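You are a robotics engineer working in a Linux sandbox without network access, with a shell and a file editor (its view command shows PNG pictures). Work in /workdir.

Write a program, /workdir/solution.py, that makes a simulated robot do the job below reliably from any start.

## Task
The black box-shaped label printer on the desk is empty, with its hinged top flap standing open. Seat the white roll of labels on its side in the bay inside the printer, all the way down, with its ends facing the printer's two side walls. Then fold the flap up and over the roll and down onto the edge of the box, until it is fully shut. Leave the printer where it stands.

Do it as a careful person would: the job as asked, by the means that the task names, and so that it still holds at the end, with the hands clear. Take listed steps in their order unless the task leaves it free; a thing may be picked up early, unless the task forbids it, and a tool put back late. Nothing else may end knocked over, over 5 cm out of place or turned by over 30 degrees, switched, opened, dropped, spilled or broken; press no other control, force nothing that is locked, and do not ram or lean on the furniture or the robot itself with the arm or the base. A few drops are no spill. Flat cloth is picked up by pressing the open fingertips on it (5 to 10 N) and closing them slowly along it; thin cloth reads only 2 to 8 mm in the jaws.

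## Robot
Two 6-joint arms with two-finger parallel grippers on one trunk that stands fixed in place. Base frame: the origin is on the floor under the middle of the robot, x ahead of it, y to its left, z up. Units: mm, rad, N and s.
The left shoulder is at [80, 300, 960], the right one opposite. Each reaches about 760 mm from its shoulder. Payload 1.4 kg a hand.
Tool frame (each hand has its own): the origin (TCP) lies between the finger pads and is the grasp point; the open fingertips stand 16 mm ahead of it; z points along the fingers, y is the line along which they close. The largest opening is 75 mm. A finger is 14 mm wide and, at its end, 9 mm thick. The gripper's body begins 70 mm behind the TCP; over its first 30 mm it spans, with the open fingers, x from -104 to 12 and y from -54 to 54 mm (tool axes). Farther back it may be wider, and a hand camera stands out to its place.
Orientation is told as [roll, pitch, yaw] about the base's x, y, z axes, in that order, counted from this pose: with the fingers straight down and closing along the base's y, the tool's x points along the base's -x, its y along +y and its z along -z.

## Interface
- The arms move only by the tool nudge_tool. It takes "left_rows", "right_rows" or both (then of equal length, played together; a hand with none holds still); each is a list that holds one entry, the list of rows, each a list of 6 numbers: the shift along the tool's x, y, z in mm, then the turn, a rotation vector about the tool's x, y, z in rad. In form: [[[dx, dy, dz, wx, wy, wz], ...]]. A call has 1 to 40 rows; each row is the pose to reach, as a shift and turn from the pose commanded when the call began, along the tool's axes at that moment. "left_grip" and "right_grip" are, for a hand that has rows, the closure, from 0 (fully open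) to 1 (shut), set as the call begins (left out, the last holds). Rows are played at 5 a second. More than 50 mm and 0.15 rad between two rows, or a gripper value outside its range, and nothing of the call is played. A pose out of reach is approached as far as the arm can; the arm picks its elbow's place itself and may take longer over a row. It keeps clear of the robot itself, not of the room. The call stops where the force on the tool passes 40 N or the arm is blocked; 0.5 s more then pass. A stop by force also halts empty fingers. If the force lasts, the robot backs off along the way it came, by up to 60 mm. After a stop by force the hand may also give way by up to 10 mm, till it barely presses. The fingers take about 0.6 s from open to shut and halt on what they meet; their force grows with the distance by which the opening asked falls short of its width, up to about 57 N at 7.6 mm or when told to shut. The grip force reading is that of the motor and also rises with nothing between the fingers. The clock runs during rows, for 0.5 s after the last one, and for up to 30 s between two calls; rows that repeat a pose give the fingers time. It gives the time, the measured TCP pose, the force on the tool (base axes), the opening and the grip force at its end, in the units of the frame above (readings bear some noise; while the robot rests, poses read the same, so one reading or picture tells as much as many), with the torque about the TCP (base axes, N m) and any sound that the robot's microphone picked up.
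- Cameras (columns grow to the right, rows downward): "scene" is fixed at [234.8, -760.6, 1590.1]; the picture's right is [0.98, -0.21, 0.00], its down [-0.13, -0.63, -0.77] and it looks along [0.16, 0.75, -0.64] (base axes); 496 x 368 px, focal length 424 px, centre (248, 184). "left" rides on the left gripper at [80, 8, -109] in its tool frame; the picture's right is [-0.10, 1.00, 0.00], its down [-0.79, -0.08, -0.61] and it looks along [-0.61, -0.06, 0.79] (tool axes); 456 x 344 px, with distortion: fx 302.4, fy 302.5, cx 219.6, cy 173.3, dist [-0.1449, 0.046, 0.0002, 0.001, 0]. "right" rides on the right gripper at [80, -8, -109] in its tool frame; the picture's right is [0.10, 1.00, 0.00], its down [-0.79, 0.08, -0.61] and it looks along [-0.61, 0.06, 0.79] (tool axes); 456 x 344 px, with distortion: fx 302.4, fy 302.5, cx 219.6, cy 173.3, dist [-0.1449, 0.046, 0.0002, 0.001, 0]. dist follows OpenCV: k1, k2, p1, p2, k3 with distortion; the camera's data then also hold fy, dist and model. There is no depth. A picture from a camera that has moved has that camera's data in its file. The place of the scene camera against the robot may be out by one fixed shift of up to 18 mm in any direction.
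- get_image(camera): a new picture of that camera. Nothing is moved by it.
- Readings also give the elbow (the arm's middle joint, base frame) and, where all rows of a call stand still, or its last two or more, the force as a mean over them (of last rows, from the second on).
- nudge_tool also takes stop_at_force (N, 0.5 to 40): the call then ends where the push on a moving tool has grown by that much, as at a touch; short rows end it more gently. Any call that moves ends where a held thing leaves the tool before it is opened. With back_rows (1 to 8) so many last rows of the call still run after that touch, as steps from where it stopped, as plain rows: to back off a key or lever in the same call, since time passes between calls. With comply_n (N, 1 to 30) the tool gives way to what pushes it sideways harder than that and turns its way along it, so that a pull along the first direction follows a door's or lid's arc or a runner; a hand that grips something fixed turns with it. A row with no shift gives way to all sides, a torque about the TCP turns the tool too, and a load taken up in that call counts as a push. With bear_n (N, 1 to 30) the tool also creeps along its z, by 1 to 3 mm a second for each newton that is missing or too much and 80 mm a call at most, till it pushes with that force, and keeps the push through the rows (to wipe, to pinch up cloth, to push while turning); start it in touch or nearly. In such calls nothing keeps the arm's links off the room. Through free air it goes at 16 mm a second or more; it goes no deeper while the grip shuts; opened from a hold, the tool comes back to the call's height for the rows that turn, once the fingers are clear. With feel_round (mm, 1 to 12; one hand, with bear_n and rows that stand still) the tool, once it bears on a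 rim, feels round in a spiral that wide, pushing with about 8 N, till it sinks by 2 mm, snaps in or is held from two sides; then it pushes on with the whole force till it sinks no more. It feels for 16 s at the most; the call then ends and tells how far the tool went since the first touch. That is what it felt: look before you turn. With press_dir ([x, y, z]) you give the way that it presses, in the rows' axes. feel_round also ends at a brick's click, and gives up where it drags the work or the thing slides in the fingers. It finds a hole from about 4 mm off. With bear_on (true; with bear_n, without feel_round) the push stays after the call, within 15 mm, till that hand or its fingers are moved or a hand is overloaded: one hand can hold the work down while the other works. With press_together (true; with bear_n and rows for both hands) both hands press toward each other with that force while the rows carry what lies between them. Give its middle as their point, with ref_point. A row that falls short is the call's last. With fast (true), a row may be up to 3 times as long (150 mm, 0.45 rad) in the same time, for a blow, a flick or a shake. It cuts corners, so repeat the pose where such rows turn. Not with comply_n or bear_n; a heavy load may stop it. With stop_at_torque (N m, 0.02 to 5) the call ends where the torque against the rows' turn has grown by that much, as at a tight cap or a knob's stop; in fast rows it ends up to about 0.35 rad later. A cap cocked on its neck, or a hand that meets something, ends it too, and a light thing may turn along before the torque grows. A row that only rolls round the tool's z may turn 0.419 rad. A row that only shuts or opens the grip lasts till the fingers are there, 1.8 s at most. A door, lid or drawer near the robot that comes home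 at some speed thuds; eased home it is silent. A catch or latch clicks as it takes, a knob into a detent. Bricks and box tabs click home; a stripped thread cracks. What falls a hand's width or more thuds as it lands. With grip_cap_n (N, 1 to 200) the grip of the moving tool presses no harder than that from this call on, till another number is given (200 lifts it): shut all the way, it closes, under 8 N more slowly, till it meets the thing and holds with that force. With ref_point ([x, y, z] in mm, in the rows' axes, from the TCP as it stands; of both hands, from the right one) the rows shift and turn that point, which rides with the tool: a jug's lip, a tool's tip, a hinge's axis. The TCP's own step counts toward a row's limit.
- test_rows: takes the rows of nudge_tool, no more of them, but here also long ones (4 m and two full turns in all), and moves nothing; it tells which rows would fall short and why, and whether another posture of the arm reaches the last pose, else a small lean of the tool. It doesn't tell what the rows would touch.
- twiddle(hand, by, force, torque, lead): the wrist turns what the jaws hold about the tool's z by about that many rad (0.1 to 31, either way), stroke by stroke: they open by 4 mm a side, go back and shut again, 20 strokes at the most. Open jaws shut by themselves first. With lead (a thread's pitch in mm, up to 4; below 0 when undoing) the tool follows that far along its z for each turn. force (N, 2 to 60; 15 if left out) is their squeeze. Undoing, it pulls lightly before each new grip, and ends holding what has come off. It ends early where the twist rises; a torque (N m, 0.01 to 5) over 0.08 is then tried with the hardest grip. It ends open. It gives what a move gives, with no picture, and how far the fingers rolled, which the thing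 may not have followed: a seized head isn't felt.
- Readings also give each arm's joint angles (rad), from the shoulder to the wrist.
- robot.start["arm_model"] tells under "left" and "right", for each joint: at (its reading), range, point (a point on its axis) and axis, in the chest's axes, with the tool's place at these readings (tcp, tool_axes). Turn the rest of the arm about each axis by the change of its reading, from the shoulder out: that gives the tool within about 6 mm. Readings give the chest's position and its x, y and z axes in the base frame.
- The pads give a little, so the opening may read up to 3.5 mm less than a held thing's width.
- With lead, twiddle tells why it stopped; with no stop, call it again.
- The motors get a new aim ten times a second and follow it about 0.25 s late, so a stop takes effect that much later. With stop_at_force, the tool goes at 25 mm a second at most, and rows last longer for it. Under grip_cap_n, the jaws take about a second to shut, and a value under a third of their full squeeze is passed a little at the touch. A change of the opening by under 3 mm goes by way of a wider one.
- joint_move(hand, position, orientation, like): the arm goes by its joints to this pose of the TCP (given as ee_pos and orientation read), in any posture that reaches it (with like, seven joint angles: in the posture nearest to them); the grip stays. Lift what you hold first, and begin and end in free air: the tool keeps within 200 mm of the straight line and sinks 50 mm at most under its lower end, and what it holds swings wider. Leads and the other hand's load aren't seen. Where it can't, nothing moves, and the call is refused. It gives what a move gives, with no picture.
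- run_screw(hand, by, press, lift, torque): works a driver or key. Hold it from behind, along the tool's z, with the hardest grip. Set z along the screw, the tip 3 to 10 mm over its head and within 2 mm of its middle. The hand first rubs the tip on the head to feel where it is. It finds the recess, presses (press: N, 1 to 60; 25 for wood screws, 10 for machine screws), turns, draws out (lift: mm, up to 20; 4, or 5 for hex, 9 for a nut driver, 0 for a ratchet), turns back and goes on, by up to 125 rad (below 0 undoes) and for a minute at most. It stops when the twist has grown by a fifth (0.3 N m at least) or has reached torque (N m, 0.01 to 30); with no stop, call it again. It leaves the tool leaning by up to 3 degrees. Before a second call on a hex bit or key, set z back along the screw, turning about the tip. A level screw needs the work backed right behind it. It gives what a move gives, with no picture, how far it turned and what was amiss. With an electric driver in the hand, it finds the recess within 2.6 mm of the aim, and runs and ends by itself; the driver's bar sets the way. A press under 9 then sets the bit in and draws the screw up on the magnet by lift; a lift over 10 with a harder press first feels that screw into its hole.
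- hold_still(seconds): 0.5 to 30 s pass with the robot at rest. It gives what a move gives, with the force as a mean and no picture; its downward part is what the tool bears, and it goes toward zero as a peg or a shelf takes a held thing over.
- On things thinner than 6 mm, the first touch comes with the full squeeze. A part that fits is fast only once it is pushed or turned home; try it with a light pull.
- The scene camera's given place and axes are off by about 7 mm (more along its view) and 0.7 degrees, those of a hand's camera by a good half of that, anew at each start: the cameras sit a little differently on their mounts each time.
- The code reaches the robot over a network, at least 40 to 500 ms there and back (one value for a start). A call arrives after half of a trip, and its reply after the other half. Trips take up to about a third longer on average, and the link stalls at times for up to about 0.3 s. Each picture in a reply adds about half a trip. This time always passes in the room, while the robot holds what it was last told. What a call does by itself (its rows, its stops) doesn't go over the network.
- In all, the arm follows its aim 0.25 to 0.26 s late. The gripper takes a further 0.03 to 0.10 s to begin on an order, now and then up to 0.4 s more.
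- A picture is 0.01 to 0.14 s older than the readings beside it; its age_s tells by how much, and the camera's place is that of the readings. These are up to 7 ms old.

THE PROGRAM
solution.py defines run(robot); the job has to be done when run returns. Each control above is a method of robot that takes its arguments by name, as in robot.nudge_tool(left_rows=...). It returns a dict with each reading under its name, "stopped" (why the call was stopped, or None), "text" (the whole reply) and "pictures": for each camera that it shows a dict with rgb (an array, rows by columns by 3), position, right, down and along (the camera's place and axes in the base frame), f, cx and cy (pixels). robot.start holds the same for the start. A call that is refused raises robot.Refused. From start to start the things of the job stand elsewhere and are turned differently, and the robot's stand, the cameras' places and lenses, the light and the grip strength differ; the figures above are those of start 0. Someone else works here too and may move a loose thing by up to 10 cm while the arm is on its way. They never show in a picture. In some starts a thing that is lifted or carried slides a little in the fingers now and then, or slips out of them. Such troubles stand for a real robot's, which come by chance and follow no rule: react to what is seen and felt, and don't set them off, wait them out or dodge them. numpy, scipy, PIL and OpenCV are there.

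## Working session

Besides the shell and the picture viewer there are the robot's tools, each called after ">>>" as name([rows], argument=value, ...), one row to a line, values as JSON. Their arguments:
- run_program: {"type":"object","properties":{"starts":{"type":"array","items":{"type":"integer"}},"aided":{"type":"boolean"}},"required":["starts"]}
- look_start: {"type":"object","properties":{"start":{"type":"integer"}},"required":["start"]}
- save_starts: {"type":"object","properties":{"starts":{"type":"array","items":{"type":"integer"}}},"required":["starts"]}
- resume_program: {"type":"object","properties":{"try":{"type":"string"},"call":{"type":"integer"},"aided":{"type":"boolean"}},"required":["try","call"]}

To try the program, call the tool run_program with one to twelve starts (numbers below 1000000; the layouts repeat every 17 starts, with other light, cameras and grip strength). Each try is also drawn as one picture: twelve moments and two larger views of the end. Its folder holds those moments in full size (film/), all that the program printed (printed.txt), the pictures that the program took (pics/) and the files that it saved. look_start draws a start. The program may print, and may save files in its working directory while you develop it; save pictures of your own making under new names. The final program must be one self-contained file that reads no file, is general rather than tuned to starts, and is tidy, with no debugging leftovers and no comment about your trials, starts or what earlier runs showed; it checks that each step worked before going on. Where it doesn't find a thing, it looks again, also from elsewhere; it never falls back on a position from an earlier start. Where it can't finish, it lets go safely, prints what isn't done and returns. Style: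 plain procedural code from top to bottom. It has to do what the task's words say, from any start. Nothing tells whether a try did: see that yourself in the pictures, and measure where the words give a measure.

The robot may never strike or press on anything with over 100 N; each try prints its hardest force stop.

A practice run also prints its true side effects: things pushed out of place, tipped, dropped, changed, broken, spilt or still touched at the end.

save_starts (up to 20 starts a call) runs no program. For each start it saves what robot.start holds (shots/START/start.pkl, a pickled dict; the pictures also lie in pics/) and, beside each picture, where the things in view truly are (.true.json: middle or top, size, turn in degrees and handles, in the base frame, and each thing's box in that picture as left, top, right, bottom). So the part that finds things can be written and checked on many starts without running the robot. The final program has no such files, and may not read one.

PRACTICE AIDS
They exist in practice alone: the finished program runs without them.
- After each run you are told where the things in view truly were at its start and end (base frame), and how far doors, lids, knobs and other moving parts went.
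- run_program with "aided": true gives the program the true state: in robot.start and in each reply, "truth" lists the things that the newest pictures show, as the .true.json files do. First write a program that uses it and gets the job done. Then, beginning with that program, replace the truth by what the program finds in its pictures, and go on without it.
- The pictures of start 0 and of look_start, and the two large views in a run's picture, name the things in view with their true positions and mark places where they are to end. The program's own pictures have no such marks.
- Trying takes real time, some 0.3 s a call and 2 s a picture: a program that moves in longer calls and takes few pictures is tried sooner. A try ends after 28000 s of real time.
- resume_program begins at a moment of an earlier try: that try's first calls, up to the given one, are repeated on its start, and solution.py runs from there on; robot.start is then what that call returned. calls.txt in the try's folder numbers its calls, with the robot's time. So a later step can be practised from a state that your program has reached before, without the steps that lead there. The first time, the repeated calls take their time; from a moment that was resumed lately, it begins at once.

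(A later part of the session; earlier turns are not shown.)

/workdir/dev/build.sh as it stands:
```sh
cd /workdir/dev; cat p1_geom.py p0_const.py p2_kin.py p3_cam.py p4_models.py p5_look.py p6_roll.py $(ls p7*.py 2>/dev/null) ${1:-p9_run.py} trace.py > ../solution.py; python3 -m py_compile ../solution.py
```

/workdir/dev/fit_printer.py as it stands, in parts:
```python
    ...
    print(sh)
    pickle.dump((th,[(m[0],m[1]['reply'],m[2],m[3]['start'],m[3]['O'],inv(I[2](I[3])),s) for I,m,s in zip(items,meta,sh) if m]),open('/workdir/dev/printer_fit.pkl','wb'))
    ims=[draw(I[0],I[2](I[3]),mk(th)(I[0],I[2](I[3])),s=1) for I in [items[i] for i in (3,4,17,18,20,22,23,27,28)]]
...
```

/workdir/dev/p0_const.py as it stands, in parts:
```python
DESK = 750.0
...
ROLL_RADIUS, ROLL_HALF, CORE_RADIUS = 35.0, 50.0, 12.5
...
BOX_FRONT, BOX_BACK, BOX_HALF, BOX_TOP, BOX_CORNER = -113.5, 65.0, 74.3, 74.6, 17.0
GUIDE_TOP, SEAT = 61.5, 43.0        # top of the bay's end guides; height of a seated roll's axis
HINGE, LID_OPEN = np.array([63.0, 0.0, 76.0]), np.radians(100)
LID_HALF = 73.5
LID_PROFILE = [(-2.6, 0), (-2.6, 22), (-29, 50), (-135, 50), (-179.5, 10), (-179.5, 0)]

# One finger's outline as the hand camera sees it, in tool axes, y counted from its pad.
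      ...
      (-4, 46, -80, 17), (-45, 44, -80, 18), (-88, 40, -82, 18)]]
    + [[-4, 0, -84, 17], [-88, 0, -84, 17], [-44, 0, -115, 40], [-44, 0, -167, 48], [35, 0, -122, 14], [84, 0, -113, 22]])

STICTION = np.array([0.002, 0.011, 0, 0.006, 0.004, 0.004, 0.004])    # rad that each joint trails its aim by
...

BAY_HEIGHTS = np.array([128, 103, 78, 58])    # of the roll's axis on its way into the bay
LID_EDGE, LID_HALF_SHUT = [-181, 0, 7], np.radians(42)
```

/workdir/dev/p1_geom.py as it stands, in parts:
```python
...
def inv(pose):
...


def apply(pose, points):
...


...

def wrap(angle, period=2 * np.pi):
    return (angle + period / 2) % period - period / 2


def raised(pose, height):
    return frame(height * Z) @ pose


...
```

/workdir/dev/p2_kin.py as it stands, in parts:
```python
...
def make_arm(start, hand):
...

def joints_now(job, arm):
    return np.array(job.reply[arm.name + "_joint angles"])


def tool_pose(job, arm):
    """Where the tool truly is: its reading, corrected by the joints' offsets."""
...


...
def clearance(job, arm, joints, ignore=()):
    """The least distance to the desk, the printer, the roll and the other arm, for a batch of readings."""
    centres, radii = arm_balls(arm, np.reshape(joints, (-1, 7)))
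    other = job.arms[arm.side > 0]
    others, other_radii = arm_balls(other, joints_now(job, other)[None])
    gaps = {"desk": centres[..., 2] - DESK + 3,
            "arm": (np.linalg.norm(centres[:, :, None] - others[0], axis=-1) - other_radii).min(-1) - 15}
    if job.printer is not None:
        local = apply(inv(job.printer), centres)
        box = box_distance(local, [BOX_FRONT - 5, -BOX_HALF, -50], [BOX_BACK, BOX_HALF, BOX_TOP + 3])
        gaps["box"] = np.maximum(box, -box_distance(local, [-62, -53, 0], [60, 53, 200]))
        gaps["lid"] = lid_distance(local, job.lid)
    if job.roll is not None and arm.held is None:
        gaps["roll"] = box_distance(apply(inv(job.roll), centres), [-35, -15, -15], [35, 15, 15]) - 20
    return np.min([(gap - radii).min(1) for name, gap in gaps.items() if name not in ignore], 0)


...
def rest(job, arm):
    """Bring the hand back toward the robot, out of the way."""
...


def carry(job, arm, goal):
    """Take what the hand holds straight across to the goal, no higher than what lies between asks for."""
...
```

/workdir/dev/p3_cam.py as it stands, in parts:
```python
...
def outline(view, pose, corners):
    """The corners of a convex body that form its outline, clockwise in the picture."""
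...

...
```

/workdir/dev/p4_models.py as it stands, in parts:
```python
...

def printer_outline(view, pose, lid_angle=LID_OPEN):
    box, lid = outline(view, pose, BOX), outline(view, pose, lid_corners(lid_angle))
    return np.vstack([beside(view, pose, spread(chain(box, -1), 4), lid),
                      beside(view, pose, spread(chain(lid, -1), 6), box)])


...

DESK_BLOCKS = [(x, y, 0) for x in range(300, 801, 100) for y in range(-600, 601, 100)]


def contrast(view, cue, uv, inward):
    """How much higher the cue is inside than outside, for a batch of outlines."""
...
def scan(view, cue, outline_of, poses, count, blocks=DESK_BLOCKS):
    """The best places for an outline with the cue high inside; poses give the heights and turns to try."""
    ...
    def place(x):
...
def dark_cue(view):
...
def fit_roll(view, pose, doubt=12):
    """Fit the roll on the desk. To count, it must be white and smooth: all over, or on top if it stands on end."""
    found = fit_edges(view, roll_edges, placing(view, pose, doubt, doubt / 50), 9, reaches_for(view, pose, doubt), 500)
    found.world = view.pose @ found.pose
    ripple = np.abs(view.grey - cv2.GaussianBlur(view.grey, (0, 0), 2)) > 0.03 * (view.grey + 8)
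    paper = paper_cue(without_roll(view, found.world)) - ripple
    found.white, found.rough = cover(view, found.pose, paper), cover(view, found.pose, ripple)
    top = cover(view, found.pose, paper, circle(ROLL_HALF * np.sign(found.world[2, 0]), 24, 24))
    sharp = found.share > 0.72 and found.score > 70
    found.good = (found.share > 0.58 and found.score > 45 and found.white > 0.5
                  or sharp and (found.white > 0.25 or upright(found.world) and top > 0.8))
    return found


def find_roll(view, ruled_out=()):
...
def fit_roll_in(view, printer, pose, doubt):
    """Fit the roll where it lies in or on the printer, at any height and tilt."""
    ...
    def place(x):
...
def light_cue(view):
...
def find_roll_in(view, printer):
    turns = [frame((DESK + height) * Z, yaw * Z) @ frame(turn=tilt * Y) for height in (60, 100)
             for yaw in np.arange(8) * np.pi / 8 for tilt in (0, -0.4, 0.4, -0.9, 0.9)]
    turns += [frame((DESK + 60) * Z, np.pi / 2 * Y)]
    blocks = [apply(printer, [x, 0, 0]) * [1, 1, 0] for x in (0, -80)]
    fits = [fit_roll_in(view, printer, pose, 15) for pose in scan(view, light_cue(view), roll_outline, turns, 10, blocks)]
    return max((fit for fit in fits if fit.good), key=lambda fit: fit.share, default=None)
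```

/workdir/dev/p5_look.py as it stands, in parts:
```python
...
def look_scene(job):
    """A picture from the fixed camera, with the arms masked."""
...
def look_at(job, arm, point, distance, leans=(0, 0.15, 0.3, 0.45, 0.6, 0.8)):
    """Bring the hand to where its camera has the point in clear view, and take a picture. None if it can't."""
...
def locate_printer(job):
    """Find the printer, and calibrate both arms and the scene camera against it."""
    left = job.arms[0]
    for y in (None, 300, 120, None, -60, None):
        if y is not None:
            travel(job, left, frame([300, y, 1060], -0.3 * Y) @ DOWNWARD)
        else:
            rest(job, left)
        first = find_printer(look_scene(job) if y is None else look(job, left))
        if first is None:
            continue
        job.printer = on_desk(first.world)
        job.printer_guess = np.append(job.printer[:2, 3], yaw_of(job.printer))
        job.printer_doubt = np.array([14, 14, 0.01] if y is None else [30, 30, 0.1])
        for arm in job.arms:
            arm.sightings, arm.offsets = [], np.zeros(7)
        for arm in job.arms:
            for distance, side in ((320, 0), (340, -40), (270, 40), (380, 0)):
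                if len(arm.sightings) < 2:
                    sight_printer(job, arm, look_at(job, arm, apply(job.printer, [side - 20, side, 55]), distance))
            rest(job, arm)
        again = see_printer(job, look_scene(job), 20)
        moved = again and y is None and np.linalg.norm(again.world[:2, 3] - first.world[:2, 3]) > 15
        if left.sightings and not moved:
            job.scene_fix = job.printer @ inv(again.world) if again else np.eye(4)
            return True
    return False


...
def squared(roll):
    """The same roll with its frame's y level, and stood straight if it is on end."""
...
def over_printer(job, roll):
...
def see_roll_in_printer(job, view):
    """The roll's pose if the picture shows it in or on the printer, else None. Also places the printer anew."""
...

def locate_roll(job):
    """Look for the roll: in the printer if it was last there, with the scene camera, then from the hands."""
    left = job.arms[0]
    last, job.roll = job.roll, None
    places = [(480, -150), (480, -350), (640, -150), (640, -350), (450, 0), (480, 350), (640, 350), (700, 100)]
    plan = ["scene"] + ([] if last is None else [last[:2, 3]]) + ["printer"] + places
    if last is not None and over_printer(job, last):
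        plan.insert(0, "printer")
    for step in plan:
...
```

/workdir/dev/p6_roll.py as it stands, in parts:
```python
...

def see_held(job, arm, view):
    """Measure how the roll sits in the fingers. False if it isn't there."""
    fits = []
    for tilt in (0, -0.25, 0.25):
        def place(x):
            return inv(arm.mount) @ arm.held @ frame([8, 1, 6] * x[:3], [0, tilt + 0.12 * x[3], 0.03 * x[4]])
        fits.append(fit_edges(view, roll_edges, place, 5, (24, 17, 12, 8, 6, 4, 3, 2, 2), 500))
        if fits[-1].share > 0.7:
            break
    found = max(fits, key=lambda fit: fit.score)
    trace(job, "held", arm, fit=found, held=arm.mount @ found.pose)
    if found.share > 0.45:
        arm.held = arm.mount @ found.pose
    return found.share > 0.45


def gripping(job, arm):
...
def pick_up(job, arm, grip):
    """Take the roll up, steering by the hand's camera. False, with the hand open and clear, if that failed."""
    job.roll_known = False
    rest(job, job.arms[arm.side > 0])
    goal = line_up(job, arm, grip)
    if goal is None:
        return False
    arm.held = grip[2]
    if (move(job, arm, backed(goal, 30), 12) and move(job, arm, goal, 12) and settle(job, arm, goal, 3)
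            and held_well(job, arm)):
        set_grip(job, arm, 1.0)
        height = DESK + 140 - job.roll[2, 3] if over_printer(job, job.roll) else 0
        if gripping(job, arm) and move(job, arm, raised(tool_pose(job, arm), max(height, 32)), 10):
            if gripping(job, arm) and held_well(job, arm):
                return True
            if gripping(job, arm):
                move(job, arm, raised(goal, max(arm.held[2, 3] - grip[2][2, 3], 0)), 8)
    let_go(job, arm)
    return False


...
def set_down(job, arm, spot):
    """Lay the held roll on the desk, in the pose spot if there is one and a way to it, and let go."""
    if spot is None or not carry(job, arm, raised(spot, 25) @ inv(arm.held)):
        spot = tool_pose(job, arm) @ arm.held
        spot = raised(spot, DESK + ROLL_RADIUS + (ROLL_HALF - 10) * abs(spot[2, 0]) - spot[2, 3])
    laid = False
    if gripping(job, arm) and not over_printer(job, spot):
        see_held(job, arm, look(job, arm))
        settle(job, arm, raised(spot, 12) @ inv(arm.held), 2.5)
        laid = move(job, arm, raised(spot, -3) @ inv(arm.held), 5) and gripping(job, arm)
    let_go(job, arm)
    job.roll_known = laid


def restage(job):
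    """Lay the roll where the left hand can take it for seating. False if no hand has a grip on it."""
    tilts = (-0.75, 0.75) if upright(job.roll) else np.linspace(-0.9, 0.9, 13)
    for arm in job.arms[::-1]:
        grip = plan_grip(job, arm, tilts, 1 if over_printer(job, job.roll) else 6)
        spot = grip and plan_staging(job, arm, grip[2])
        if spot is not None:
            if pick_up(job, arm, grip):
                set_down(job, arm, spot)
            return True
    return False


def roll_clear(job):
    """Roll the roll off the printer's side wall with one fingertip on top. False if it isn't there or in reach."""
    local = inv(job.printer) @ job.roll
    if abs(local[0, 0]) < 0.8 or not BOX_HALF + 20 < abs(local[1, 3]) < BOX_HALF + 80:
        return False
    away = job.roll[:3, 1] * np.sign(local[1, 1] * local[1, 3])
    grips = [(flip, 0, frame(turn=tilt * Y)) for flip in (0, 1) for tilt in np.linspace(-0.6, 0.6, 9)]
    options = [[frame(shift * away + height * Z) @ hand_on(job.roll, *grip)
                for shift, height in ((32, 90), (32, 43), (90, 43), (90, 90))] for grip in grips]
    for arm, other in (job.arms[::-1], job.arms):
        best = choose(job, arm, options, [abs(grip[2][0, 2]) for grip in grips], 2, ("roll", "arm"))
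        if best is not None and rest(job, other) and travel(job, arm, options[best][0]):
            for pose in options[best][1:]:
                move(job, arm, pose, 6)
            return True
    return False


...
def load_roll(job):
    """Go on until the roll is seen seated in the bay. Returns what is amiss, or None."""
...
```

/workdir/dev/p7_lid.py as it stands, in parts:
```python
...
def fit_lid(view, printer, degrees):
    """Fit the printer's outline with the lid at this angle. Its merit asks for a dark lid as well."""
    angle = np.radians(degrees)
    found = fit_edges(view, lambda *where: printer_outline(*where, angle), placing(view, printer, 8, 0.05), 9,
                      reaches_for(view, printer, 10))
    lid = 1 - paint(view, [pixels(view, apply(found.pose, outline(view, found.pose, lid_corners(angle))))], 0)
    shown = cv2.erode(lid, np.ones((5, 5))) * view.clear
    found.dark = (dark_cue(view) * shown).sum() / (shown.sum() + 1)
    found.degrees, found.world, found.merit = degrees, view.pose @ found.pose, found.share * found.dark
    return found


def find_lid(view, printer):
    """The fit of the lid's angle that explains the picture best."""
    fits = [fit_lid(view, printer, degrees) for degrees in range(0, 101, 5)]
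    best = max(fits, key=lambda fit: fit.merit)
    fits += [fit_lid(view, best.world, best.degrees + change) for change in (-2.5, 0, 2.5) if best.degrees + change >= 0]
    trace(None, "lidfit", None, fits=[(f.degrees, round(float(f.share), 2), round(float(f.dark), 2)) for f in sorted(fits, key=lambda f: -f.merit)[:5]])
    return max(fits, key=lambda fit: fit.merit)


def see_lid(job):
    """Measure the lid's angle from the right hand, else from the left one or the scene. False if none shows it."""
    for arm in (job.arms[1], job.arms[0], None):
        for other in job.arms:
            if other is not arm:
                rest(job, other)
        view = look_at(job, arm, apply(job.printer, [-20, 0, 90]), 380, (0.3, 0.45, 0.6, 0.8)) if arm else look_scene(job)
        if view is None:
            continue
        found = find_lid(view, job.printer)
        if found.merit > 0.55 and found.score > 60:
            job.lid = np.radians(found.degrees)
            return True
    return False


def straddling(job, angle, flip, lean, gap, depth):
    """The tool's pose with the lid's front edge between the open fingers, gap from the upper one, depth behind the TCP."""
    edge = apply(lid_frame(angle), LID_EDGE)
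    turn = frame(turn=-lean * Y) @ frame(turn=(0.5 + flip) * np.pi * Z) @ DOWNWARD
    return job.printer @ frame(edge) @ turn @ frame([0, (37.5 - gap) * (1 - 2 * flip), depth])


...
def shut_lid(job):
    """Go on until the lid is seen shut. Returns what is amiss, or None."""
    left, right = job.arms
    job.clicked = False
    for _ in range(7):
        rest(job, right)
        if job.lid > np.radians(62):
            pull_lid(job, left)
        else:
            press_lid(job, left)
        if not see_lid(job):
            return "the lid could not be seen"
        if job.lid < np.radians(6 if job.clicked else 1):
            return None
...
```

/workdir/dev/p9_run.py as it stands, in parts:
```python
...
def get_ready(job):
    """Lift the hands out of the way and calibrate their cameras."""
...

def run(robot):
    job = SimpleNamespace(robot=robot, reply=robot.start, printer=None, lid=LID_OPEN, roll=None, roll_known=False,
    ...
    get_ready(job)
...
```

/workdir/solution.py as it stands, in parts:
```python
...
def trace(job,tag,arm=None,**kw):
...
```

```bash
cd /workdir/dev; python3 - <<'E'
def sub(f,a,b,n=1):
    s=open(f).read(); assert s.count(a)>=1,(f,a); 
    if n==1: assert s.count(a)==1,(f,a,s.count(a))
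    open(f,'w').write(s.replace(a,b))
# locate_roll
s=open('p5_look.py').read()
i=s.index('def locate_roll(job):')
s=s[:i]+'''def seek_in_printer(job):
    """Look into the printer with the left hand. False if the roll isn't in or on it."""
    left, right = job.arms
    rest(job, right)
    view = look_at(job, left, apply(job.printer, [0, 0, 50]), 250, (-0.1, 0, 0.15, 0.3, 0.45))
    job.roll = view and see_roll_in_printer(job, view)
    return job.roll is not None


def seek_on_desk(job, place=None):
    """Look for the roll with the scene camera, or with a hand's camera at this place. False if it isn't seen."""
    if place is None:
        for arm in job.arms:
            rest(job, arm)
        view = look_scene(job)
    else:
        arm = job.arms[int(place[1] < job.printer[1, 3])]
        rest(job, other_arm(job, arm))
        view = look_at(job, arm, np.append(place, DESK + ROLL_RADIUS), 340)
    found = view and find_roll(view, job.ruled_out)
    trace(job, "roll", None, fit=found)
    if found and not over_printer(job, found.world):
        job.roll = squared(found.world)
    return job.roll is not None


def locate_roll(job):
    """Look for the roll until a picture shows it: first where it was last, then all over the desk."""
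    last, job.roll = job.roll, None
    if last is not None and over_printer(job, last) and seek_in_printer(job):
        return True
    if seek_on_desk(job) or last is not None and seek_on_desk(job, last[:2, 3]):
        return True
    return seek_in_printer(job) or any(seek_on_desk(job, place) for place in SEARCH_PLACES)
'''
open('p5_look.py','w').write(s)
sub('p2_kin.py','''def joints_now(job, arm):''','''def other_arm(job, arm):
    left, right = job.arms
    return right if arm is left else left


def joints_now(job, arm):''')
sub('p2_kin.py','other = job.arms[arm.side > 0]','other = other_arm(job, arm)')
sub('p6_roll.py','rest(job, job.arms[arm.side > 0])','rest(job, other_arm(job, arm))')
sub('p6_roll.py','''    for arm, other in (job.arms[::-1], job.arms):
''','''    for arm in job.arms[::-1]:
''')
sub('p6_roll.py','if best is not None and rest(job, other) and','if best is not None and rest(job, other_arm(job, arm)) and')
sub('p6_roll.py','''    """Lay the held roll on the desk, in the pose spot if there is one and a way to it, and let go."""
    if spot is None or not carry(job, arm, raised(spot, 25) @ inv(arm.held)):
        spot = tool_pose(job, arm) @ arm.held
        spot = raised(spot, DESK + ROLL_RADIUS + (ROLL_HALF - 10) * abs(spot[2, 0]) - spot[2, 3])
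    laid = False
    if gripping(job, arm) and not over_printer(job, spot):
''','''    """Lay the held roll down and let go: in the pose spot if there is one and a way to it, else straight below."""
    if spot is None or not carry(job, arm, raised(spot, 25) @ inv(arm.held)):
        spot = tool_pose(job, arm) @ arm.held
        ground = DESK + BOX_TOP if over_printer(job, spot) else DESK
        spot = raised(spot, ground + ROLL_RADIUS + (ROLL_HALF - 10) * abs(spot[2, 0]) - spot[2, 3])
    laid = False
    if gripping(job, arm):
''')
sub('p6_roll.py','    job.roll_known = laid\n','    job.roll_known = laid and not over_printer(job, spot)\n')
sub('p0_const.py','''    + [[-4, 0, -84, 17], [-88, 0, -84, 17], [-44, 0, -115, 40], [-44, 0, -167, 48], [35, 0, -122, 14], [84, 0, -113, 22]])''',
'''    + [[-4, 0, -84, 17], [-88, 0, -84, 17], [-44, 0, -115, 40], [-44, 0, -167, 48],
       [35, 0, -122, 14], [84, 0, -113, 22]])''')
sub('p0_const.py','''BAY_HEIGHTS = np.array([128, 103, 78, 58])    # of the roll's axis on its way into the bay
LID_EDGE, LID_HALF_SHUT = [-181, 0, 7], np.radians(42)
''','''BAY_HEIGHTS = np.array([128, 103, 78, 58])    # of the roll's axis on its way into the bay

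# The squares of the desk that a picture is scanned in, and the places where the hands look for a lost roll.
DESK_BLOCKS = [(x, y, 0) for x in range(300, 801, 100) for y in range(-600, 601, 100)]
SEARCH_PLACES = [(480, -150), (480, -350), (640, -150), (640, -350), (450, 0), (480, 350), (640, 350), (700, 100)]
''')
sub('p0_const.py','''HINGE, LID_OPEN = np.array([63.0, 0.0, 76.0]), np.radians(100)
LID_HALF = 73.5
LID_PROFILE = [(-2.6, 0), (-2.6, 22), (-29, 50), (-135, 50), (-179.5, 10), (-179.5, 0)]
''','''HINGE = np.array([63.0, 0.0, 76.0])

# The lid's frame: origin on the hinge, axes as the printer's when it is shut.
LID_OPEN, LID_HALF_SHUT = np.radians(100), np.radians(42)
LID_HALF, LID_EDGE = 73.5, [-181, 0, 7]
LID_PROFILE = [(-2.6, 0), (-2.6, 22), (-29, 50), (-135, 50), (-179.5, 10), (-179.5, 0)]
''')
sub('p4_models.py','''DESK_BLOCKS = [(x, y, 0) for x in range(300, 801, 100) for y in range(-600, 601, 100)]


''','')
sub('p4_models.py','''    fits = [fit_roll_in(view, printer, pose, 15) for pose in scan(view, light_cue(view), roll_outline, turns, 10, blocks)]
''','''    poses = scan(view, light_cue(view), roll_outline, turns, 10, blocks)
    fits = [fit_roll_in(view, printer, pose, 15) for pose in poses]
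''')
sub('p4_models.py','''    found.white, found.rough = cover''','''    found.white, found.rough = cover''')
sub('p7_lid.py','''    fits += [fit_lid(view, best.world, best.degrees + change) for change in (-2.5, 0, 2.5) if best.degrees + change >= 0]
''','''    fits += [fit_lid(view, best.world, degrees) for degrees in best.degrees + np.array([-2.5, 0, 2.5]) if degrees >= 0]
''')
sub('p7_lid.py','''        view = look_at(job, arm, apply(job.printer, [-20, 0, 90]), 380, (0.3, 0.45, 0.6, 0.8)) if arm else look_scene(job)
''','''        view = look_at(job, arm, middle, 380, (0.3, 0.45, 0.6, 0.8)) if arm else look_scene(job)
''')
sub('p7_lid.py','''    for arm in (job.arms[1], job.arms[0], None):
''','''    middle = apply(job.printer, [-20, 0, 90])
    for arm in (job.arms[1], job.arms[0], None):
''')
sub('p7_lid.py','''    """The tool's pose with the lid's front edge between the open fingers, gap from the upper one, depth behind the TCP."""''',
'''    """The tool's pose with the lid's edge between the open fingers: gap from the upper one, depth behind the TCP."""''')
sub('p7_lid.py','''    found.dark = (dark_cue(view) * shown).sum() / (shown.sum() + 1)
''','''    found.dark = (dark_cue(view) * shown).sum() / (shown.sum() + 1)
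''')
sub('p7_lid.py','return "the lid could not be seen"','return "the lid could not be seen, so it may not be shut"')
s=open('p9_run.py').read()
i=s.index('def run(robot):')
s=s[:i]+'''def do_job(job):
    """The steps in their order. Returns what isn't done, or None."""
    get_ready(job)
    if not locate_printer(job):
        return "the printer was not found, so the roll is not seated and the lid is not shut"
    amiss = load_roll(job)
    if amiss:
        return amiss + ", so the lid is left open"
    return shut_lid(job)


def run(robot):
    job = SimpleNamespace(
        robot=robot, reply=robot.start, arms=[make_arm(robot.start, hand) for hand in ("left", "right")],
        scene_fix=np.eye(4), printer=None, printer_guess=None, printer_doubt=None, lid=LID_OPEN, clicked=False,
        roll=None, roll_known=False, ruled_out=[])
    amiss = do_job(job)
    for arm in job.arms:
        rest(job, arm)
    print(f"Not done: {amiss}." if amiss else "Done: the roll is seated and the lid is shut.")
'''
open('p9_run.py','w').write(s)
E
cat > final.py <<'E'
import re
DOC='''"""Seat the label roll in the printer's bay and shut the printer's lid.

1. The hand cameras are calibrated against the fingers, the arms and the scene camera against the printer.
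2. The roll is found by fitting its outline. If the left hand can't take it as it lies, a hand lays it nearer.
3. The left hand lines the roll up over the bay by its own camera, lowers it and lets go. A picture checks the seat.
4. The left hand draws the lid over the roll and presses it home. A picture checks that it is shut.

A step that is not seen to have worked is begun again from a new picture. Units are mm and rad. Poses are 4 x 4
matrices, in the robot's base frame unless said otherwise. All that is known about the job is kept in `job`.
"""
'''
R=lambda f: open('/workdir/dev/'+f).read()
geom=R('p1_geom.py'); i=geom.index('\n\n# -----')
head,geom=geom[:i],geom[i:]
src=DOC+head+R('p0_const.py')+geom+''.join(R(f) for f in ['p2_kin.py','p3_cam.py','p4_models.py','p5_look.py','p6_roll.py','p7_lid.py','p9_run.py'])
src=''.join(l for l in src.splitlines(True) if not l.strip().startswith('trace('))
src=re.sub(r'\n+(# -{20,} .*)\n+',r'\n\n\n\1\n\n',src)
src=re.sub(r'\n{4,}','\n\n\n',src)
assert 'trace' not in src
open('/workdir/solution.py','w').write(src.rstrip('\n')+'\n')
E
python3 final.py; python3 -m py_compile ../solution.py; awk 'length>120{print FILENAME": "FNR": "length}' ../solution.py; wc -l ../solution.py; python3 -m pyflakes ../solution.py; python3 -m pycodestyle --max-line-length=120 ../solution.py | head; sed -n 1,75p ../solution.py
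```

```text
1434 ../solution.py
"""Seat the label roll in the printer's bay and shut the printer's lid.

1. The hand cameras are calibrated against the fingers, the arms and the scene camera against the printer.
2. The roll is found by fitting its outline. If the left hand can't take it as it lies, a hand lays it nearer.
3. The left hand lines the roll up over the bay by its own camera, lowers it and lets go. A picture checks the seat.
4. The left hand draws the lid over the roll and presses it home. A picture checks that it is shut.

A step that is not seen to have worked is begun again from a new picture. Units are mm and rad. Poses are 4 x 4
matrices, in the robot's base frame unless said otherwise. All that is known about the job is kept in `job`.
"""
from types import SimpleNamespace

import cv2
import numpy as np
from scipy.optimize import least_squares
from scipy.spatial.transform import Rotation

X, Y, Z = np.eye(3)
DESK = 750.0
LEVER = 200.0                       # mm that count as much as one radian

# The roll's frame: origin in its middle, x along its axis.
ROLL_RADIUS, ROLL_HALF, CORE_RADIUS = 35.0, 50.0, 12.5

# The printer's frame: origin on the desk under the bay's middle, x toward the hinge, z up.
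BOX_FRONT, BOX_BACK, BOX_HALF, BOX_TOP, BOX_CORNER = -113.5, 65.0, 74.3, 74.6, 17.0
GUIDE_TOP, SEAT = 61.5, 43.0        # top of the bay's end guides; height of a seated roll's axis
HINGE = np.array([63.0, 0.0, 76.0])

# The lid's frame: origin on the hinge, axes as the printer's when it is shut.
LID_OPEN, LID_HALF_SHUT = np.radians(100), np.radians(42)
LID_HALF, LID_EDGE = 73.5, [-181, 0, 7]
LID_PROFILE = [(-2.6, 0), (-2.6, 22), (-29, 50), (-135, 50), (-179.5, 10), (-179.5, 0)]

# One finger's outline as the hand camera sees it, in tool axes, y counted from its pad.
FINGER = np.array([[-39.6, 0.3, -32.6], [-15.9, 0, 3.2], [-4.3, 0, 14.9], [5, 0.2, 16],
                   [6.9, 2.2, 15], [7.4, 6.9, -13.1], [8.6, 21.1, -50.3]])

# Balls (x, y, z, radius) in tool axes that cover the open hand, its camera and the wrist.
HAND_BALLS = np.array(
    [[x, side * y, z, radius] for side in (-1, 1) for x, y, z, radius in
     [(0, 42, 10, 6), (-4, 43, -8, 8), (-2, 47, -30, 9), (-24, 43, -20, 8), (0, 52, -52, 12), (-22, 52, -48, 11),
      (-45, 48, -45, 11), (-66, 52, -51, 11), (-86, 52, -52, 12),
      (-4, 46, -80, 17), (-45, 44, -80, 18), (-88, 40, -82, 18)]]
    + [[-4, 0, -84, 17], [-88, 0, -84, 17], [-44, 0, -115, 40], [-44, 0, -167, 48],
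       [35, 0, -122, 14], [84, 0, -113, 22]])

STICTION = np.array([0.002, 0.011, 0, 0.006, 0.004, 0.004, 0.004])    # rad that each joint trails its aim by
OFFSET_SPREAD = np.array([0.015, 0.025, 0.001, 0.03, 0.04, 0.04, 0.07])    # rad that a joint's reading may be off by

BAY_HEIGHTS = np.array([128, 103, 78, 58])    # of the roll's axis on its way into the bay

# The squares of the desk that a picture is scanned in, and the places where the hands look for a lost roll.
DESK_BLOCKS = [(x, y, 0) for x in range(300, 801, 100) for y in range(-600, 601, 100)]
SEARCH_PLACES = [(480, -150), (480, -350), (640, -150), (640, -350), (450, 0), (480, 350), (640, 350), (700, 100)]


# ---------------------------------------------------------------- poses (4 x 4 matrices)

def frame(position=(0, 0, 0), turn=(0, 0, 0)):
    pose = np.eye(4)
    pose[:3, :3] = cv2.Rodrigues(np.array(turn, float))[0]
    pose[:3, 3] = position
    return pose


def inv(pose):
    return np.linalg.inv(pose)


def apply(pose, points):
    return np.asarray(points, float) @ pose[:3, :3].T + pose[:3, 3]
def turn_of(pose):
python3.13: No module named pyflakes
python3.13: No module named pycodestyle
```

```bash
cd /workdir; cat > dev/lint.py <<'E'
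import ast,builtins,symtable,re
src=open('/workdir/solution.py').read(); t=ast.parse(src)
st=symtable.symtable(src,'s','exec')
top={s.get_name() for s in st.get_symbols() if s.is_assigned() or s.is_imported() or s.is_namespace()}
used=set()
def walk(tb):
    for s in tb.get_symbols():
        n=s.get_name()
        if s.is_referenced() and (s.is_global() or tb is st):
            used.add(n)
            if n not in top and not hasattr(builtins,n): print('undefined',n,tb.get_name())
    for c in tb.get_children(): walk(c)
walk(st)
print('unused globals',top-used)
for f in [n for n in t.body if isinstance(n,ast.FunctionDef)]:
    st_={n.id for n in ast.walk(f) if isinstance(n,ast.Name) and isinstance(n.ctx,ast.Store)}|{a.arg for a in f.args.args}
    ld={n.id for n in ast.walk(f) if isinstance(n,ast.Name) and isinstance(n.ctx,ast.Load)}
    if st_-ld-{'_'}: print(f.name,'unused',st_-ld-{'_'})
    sh=st_&top
    if sh: print(f.name,'shadows',sh)
at=[n for n in ast.walk(t) if isinstance(n,ast.Attribute)]
print('attrs stored never read',{a.attr for a in at if isinstance(a.ctx,ast.Store)}-{a.attr for a in at if isinstance(a.ctx,ast.Load)})
print([l for l in src.splitlines() if re.search(r'truth|open\(|pickle|trial|debug',l)])
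E
python3 dev/lint.py
```

```text
unused globals {'run', 'wrap'}
arm_balls shadows {'x'}
outline unused {'view'}
spread shadows {'along'}
fit_edges shadows {'x'}
lid_corners shadows {'z', 'x', 'y'}
box_corners shadows {'x', 'side', 'y'}
circle shadows {'x', 'radius'}
top_face shadows {'z'}
finger_edges shadows {'side'}
scan shadows {'x', 'y'}
refit_printer shadows {'y'}
find_roll_in shadows {'x'}
look_scene shadows {'radius'}
calibrate_joints shadows {'x'}
locate_printer shadows {'y', 'side'}
see_roll_in_printer shadows {'x', 'y'}
see_held unused {'job'}
line_up shadows {'x', 'z'}
plan_staging shadows {'x', 'y'}
seat_roll shadows {'along'}
load_roll unused {'right'}
get_ready shadows {'y'}
attrs stored never read set()
[]
```

```bash
cd /workdir/dev; python3 - <<'E'
import re,glob
def sub(f,a,b):
    s=open(f).read(); assert a in s,(f,a); open(f,'w').write(s.replace(a,b))
sub('p1_geom.py','''def wrap(angle, period=2 * np.pi):
    return (angle + period / 2) % period - period / 2


''','')
for f in ['p3_cam.py','p4_models.py','p5_look.py','p6_roll.py','p7_lid.py']:
    s=open(f).read()
    s=re.sub(r'(?<![a-z_])outline\(view, ','outline(',s)
    s=s.replace('see_held(job, arm,','see_held(arm,').replace('trace(job, "held"','trace(None, "held"')
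    open(f,'w').write(s)
sub('p6_roll.py','''    left, right = job.arms
    bay_joints''','''    left = job.arms[0]
    bay_joints''')
E
grep -n "outline(" p[3-7]*.py | cut -c1-170; python3 final.py; python3 lint.py | grep -v shadows; cp ../solution.py sol_final1.bak
```

```text
p3_cam.py:47:def outline(pose, corners):
p4_models.py:55:def printer_outline(view, pose, lid_angle=LID_OPEN):
p4_models.py:56:    box, lid = outline(pose, BOX), outline(pose, lid_corners(lid_angle))
p4_models.py:63:    inner = beside(view, pose, inner, outline(pose, lid_corners(lid_angle)))
p4_models.py:64:    return np.vstack([printer_outline(view, pose, lid_angle), inner])
p4_models.py:67:def roll_outline(view, pose, sign=0):
p4_models.py:68:    return spread(chain(outline(pose, ROLL), sign), 4.6)
p4_models.py:74:    edges = roll_outline(view, pose, sign)
p4_models.py:172:    poses = scan(view, dark_cue(view), lambda *where: printer_outline(*where, lid_angle), turns, 6)
p4_models.py:180:    edges = printer_outline(view, pose)
p4_models.py:192:    mask = paint(view, [pixels(view, apply(pose, outline(pose, ROLL)))], 3)
p7_lid.py:7:    found = fit_edges(view, lambda *where: printer_outline(*where, angle), placing(view, printer, 8, 0.05), 9,
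p7_lid.py:9:    lid = 1 - paint(view, [pixels(view, apply(found.pose, outline(found.pose, lid_corners(angle))))], 0)
unused globals {'run'}
roll_outline unused {'view'}
attrs stored never read set()
[]
```

>>> run_program(starts=[50,57], aided=true)

```text
start 50: the program ran to its end; ended at 278 s after 101 calls; force stops 0; side effects: none; picture: runs/026_start50/film.png
truly, at the start (base frame, mm): label roll middle [390.0, -136.0, 785.0], turned -83.0 degrees; label printer roll bay top [535.0, 180.0, 758.0], turned -90.0 degrees; label printer lid middle [643.0, 180.0, 906.0], turned to 100.0 degrees (shut 0.0, open 100.0); label feed button middle [418.0, 152.0, 790.0], slid to -0.0 (shut 0.0, open 2.0); label printer middle [508.0, 180.0, 787.0], turned -90.0 degrees; middle desk drawer middle [500.0, 275.0, 654.0], slid to 0.0 (shut 0.0, open 320.0); right desk drawer middle [500.0, -354.0, 654.0], slid to 0.0 (shut 0.0, open 320.0); whiteboard eraser middle [710.0, 225.0, 764.0], turned -66.0 degrees; label printer cord middle [682.0, 129.0, 760.0]; notebook middle [720.0, -360.0, 756.0], turned -99.0 degrees; mouse middle [760.0, 340.0, 766.0], turned -90.0 degrees; number pad clear key middle [724.0, 491.0, 761.0], slid to -0.0 (shut 0.0, open 2.0); number pad plus key middle [744.0, 462.0, 761.0], slid to -0.0 (shut 0.0, open 2.0); stapler arm middle [766.0, -161.0, 791.0], turned to -0.0 degrees (shut 0.0, open 9.0); right mouse button middle [790.0, 327.0, 767.0], slid to -0.0 (shut 0.0, open 1.0); number pad dot key middle [744.0, 481.0, 761.0], slid to -0.0 (shut 0.0, open 2.0)
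truly, at the end (base frame, mm): label roll middle [533.0, 179.0, 793.0], turned -90.0 degrees; label printer lid middle [512.0, 180.0, 857.0], turned to -0.0 degrees (shut 0.0, open 100.0); label printer middle [508.0, 180.0, 787.0], turned -90.0 degrees; middle desk drawer middle [500.0, 275.0, 654.0], slid to 0.0 (shut 0.0, open 320.0); right desk drawer middle [500.0, -354.0, 654.0], slid to 0.0 (shut 0.0, open 320.0)
truly, parts that move: label printer lid turns from 0 (shut) to 100 (open) degrees: 100 at the start, -0 to 100 on the way, -0 at the end; label feed button slides from 0 (shut) to 2 (open) mm: -0 at the start, -0 to -0 on the way, -0 at the end; middle desk drawer slides from 0 (shut) to 320 (open) mm: 0 at the start, 0 to 0 on the way, 0 at the end; right desk drawer slides from 0 (shut) to 320 (open) mm: 0 at the start, 0 to 0 on the way, 0 at the end; number pad clear key slides from 0 (shut) to 2 (open) mm: -0 at the start, -0 to -0 on the way, -0 at the end; number pad plus key slides from 0 (shut) to 2 (open) mm: -0 at the start, -0 to -0 on the way, -0 at the end; stapler arm turns from 0 (shut) to 9 (open) degrees: -0 at the start, -0 to -0 on the way, -0 at the end; right mouse button slides from 0 (shut) to 1 (open) mm: -0 at the start, -0 to -0 on the way, -0 at the end
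Done: the roll is seated and the lid is shut.

start 57: the program ran to its end; ended at 264 s after 108 calls; force stops 0; side effects: none; picture: runs/026_start57/film.png
truly, at the start (base frame, mm): label roll middle [493.0, -19.0, 785.0], turned -43.0 degrees; label printer roll bay top [585.0, 180.0, 758.0], turned -90.0 degrees; label printer lid middle [693.0, 180.0, 906.0], turned to 100.0 degrees (shut 0.0, open 100.0); label feed button middle [468.0, 152.0, 790.0], slid to -0.0 (shut 0.0, open 2.0); label printer middle [558.0, 180.0, 787.0], turned -90.0 degrees; middle desk drawer middle [550.0, 275.0, 654.0], slid to 0.0 (shut 0.0, open 320.0); right desk drawer middle [550.0, -354.0, 654.0], slid to 0.0 (shut 0.0, open 320.0); whiteboard eraser middle [760.0, 225.0, 764.0], turned -66.0 degrees; label printer cord middle [732.0, 129.0, 760.0]; notebook middle [770.0, -360.0, 756.0], turned -99.0 degrees; mouse middle [810.0, 340.0, 766.0], turned -90.0 degrees; number pad clear key middle [774.0, 491.0, 761.0], slid to -0.0 (shut 0.0, open 2.0); stapler arm middle [816.0, -161.0, 791.0], turned to -0.0 degrees (shut 0.0, open 9.0); number pad plus key middle [794.0, 462.0, 761.0], slid to -0.0 (shut 0.0, open 2.0); ink pad middle [725.0, -600.0, 758.0], turned -90.0 degrees
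truly, at the end (base frame, mm): label roll middle [590.0, 179.0, 793.0], turned -90.0 degrees; label printer roll bay top [585.0, 180.0, 758.0], turned -90.0 degrees; label printer lid middle [562.0, 180.0, 857.0], turned to -0.0 degrees (shut 0.0, open 100.0); label printer middle [558.0, 180.0, 787.0], turned -90.0 degrees; right desk drawer middle [550.0, -354.0, 654.0], slid to 0.0 (shut 0.0, open 320.0); middle desk drawer middle [550.0, 275.0, 654.0], slid to 0.0 (shut 0.0, open 320.0)
truly, parts that move: label printer lid turns from 0 (shut) to 100 (open) degrees: 100 at the start, -0 to 100 on the way, -0 at the end; label feed button slides from 0 (shut) to 2 (open) mm: -0 at the start, -0 to -0 on the way, -0 at the end; middle desk drawer slides from 0 (shut) to 320 (open) mm: 0 at the start, 0 to 0 on the way, 0 at the end; right desk drawer slides from 0 (shut) to 320 (open) mm: 0 at the start, 0 to 0 on the way, 0 at the end; number pad clear key slides from 0 (shut) to 2 (open) mm: -0 at the start, -0 to -0 on the way, -0 at the end; stapler arm turns from 0 (shut) to 9 (open) degrees: -0 at the start, -0 to -0 on the way, -0 at the end; number pad plus key slides from 0 (shut) to 2 (open) mm: -0 at the start, -0 to -0 on the way, -0 at the end; right mouse button slides from 0 (shut) to 1 (open) mm: -0 at the start, -0 to -0 on the way, -0 at the end
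Done: the roll is seated and the lid is shut.
```

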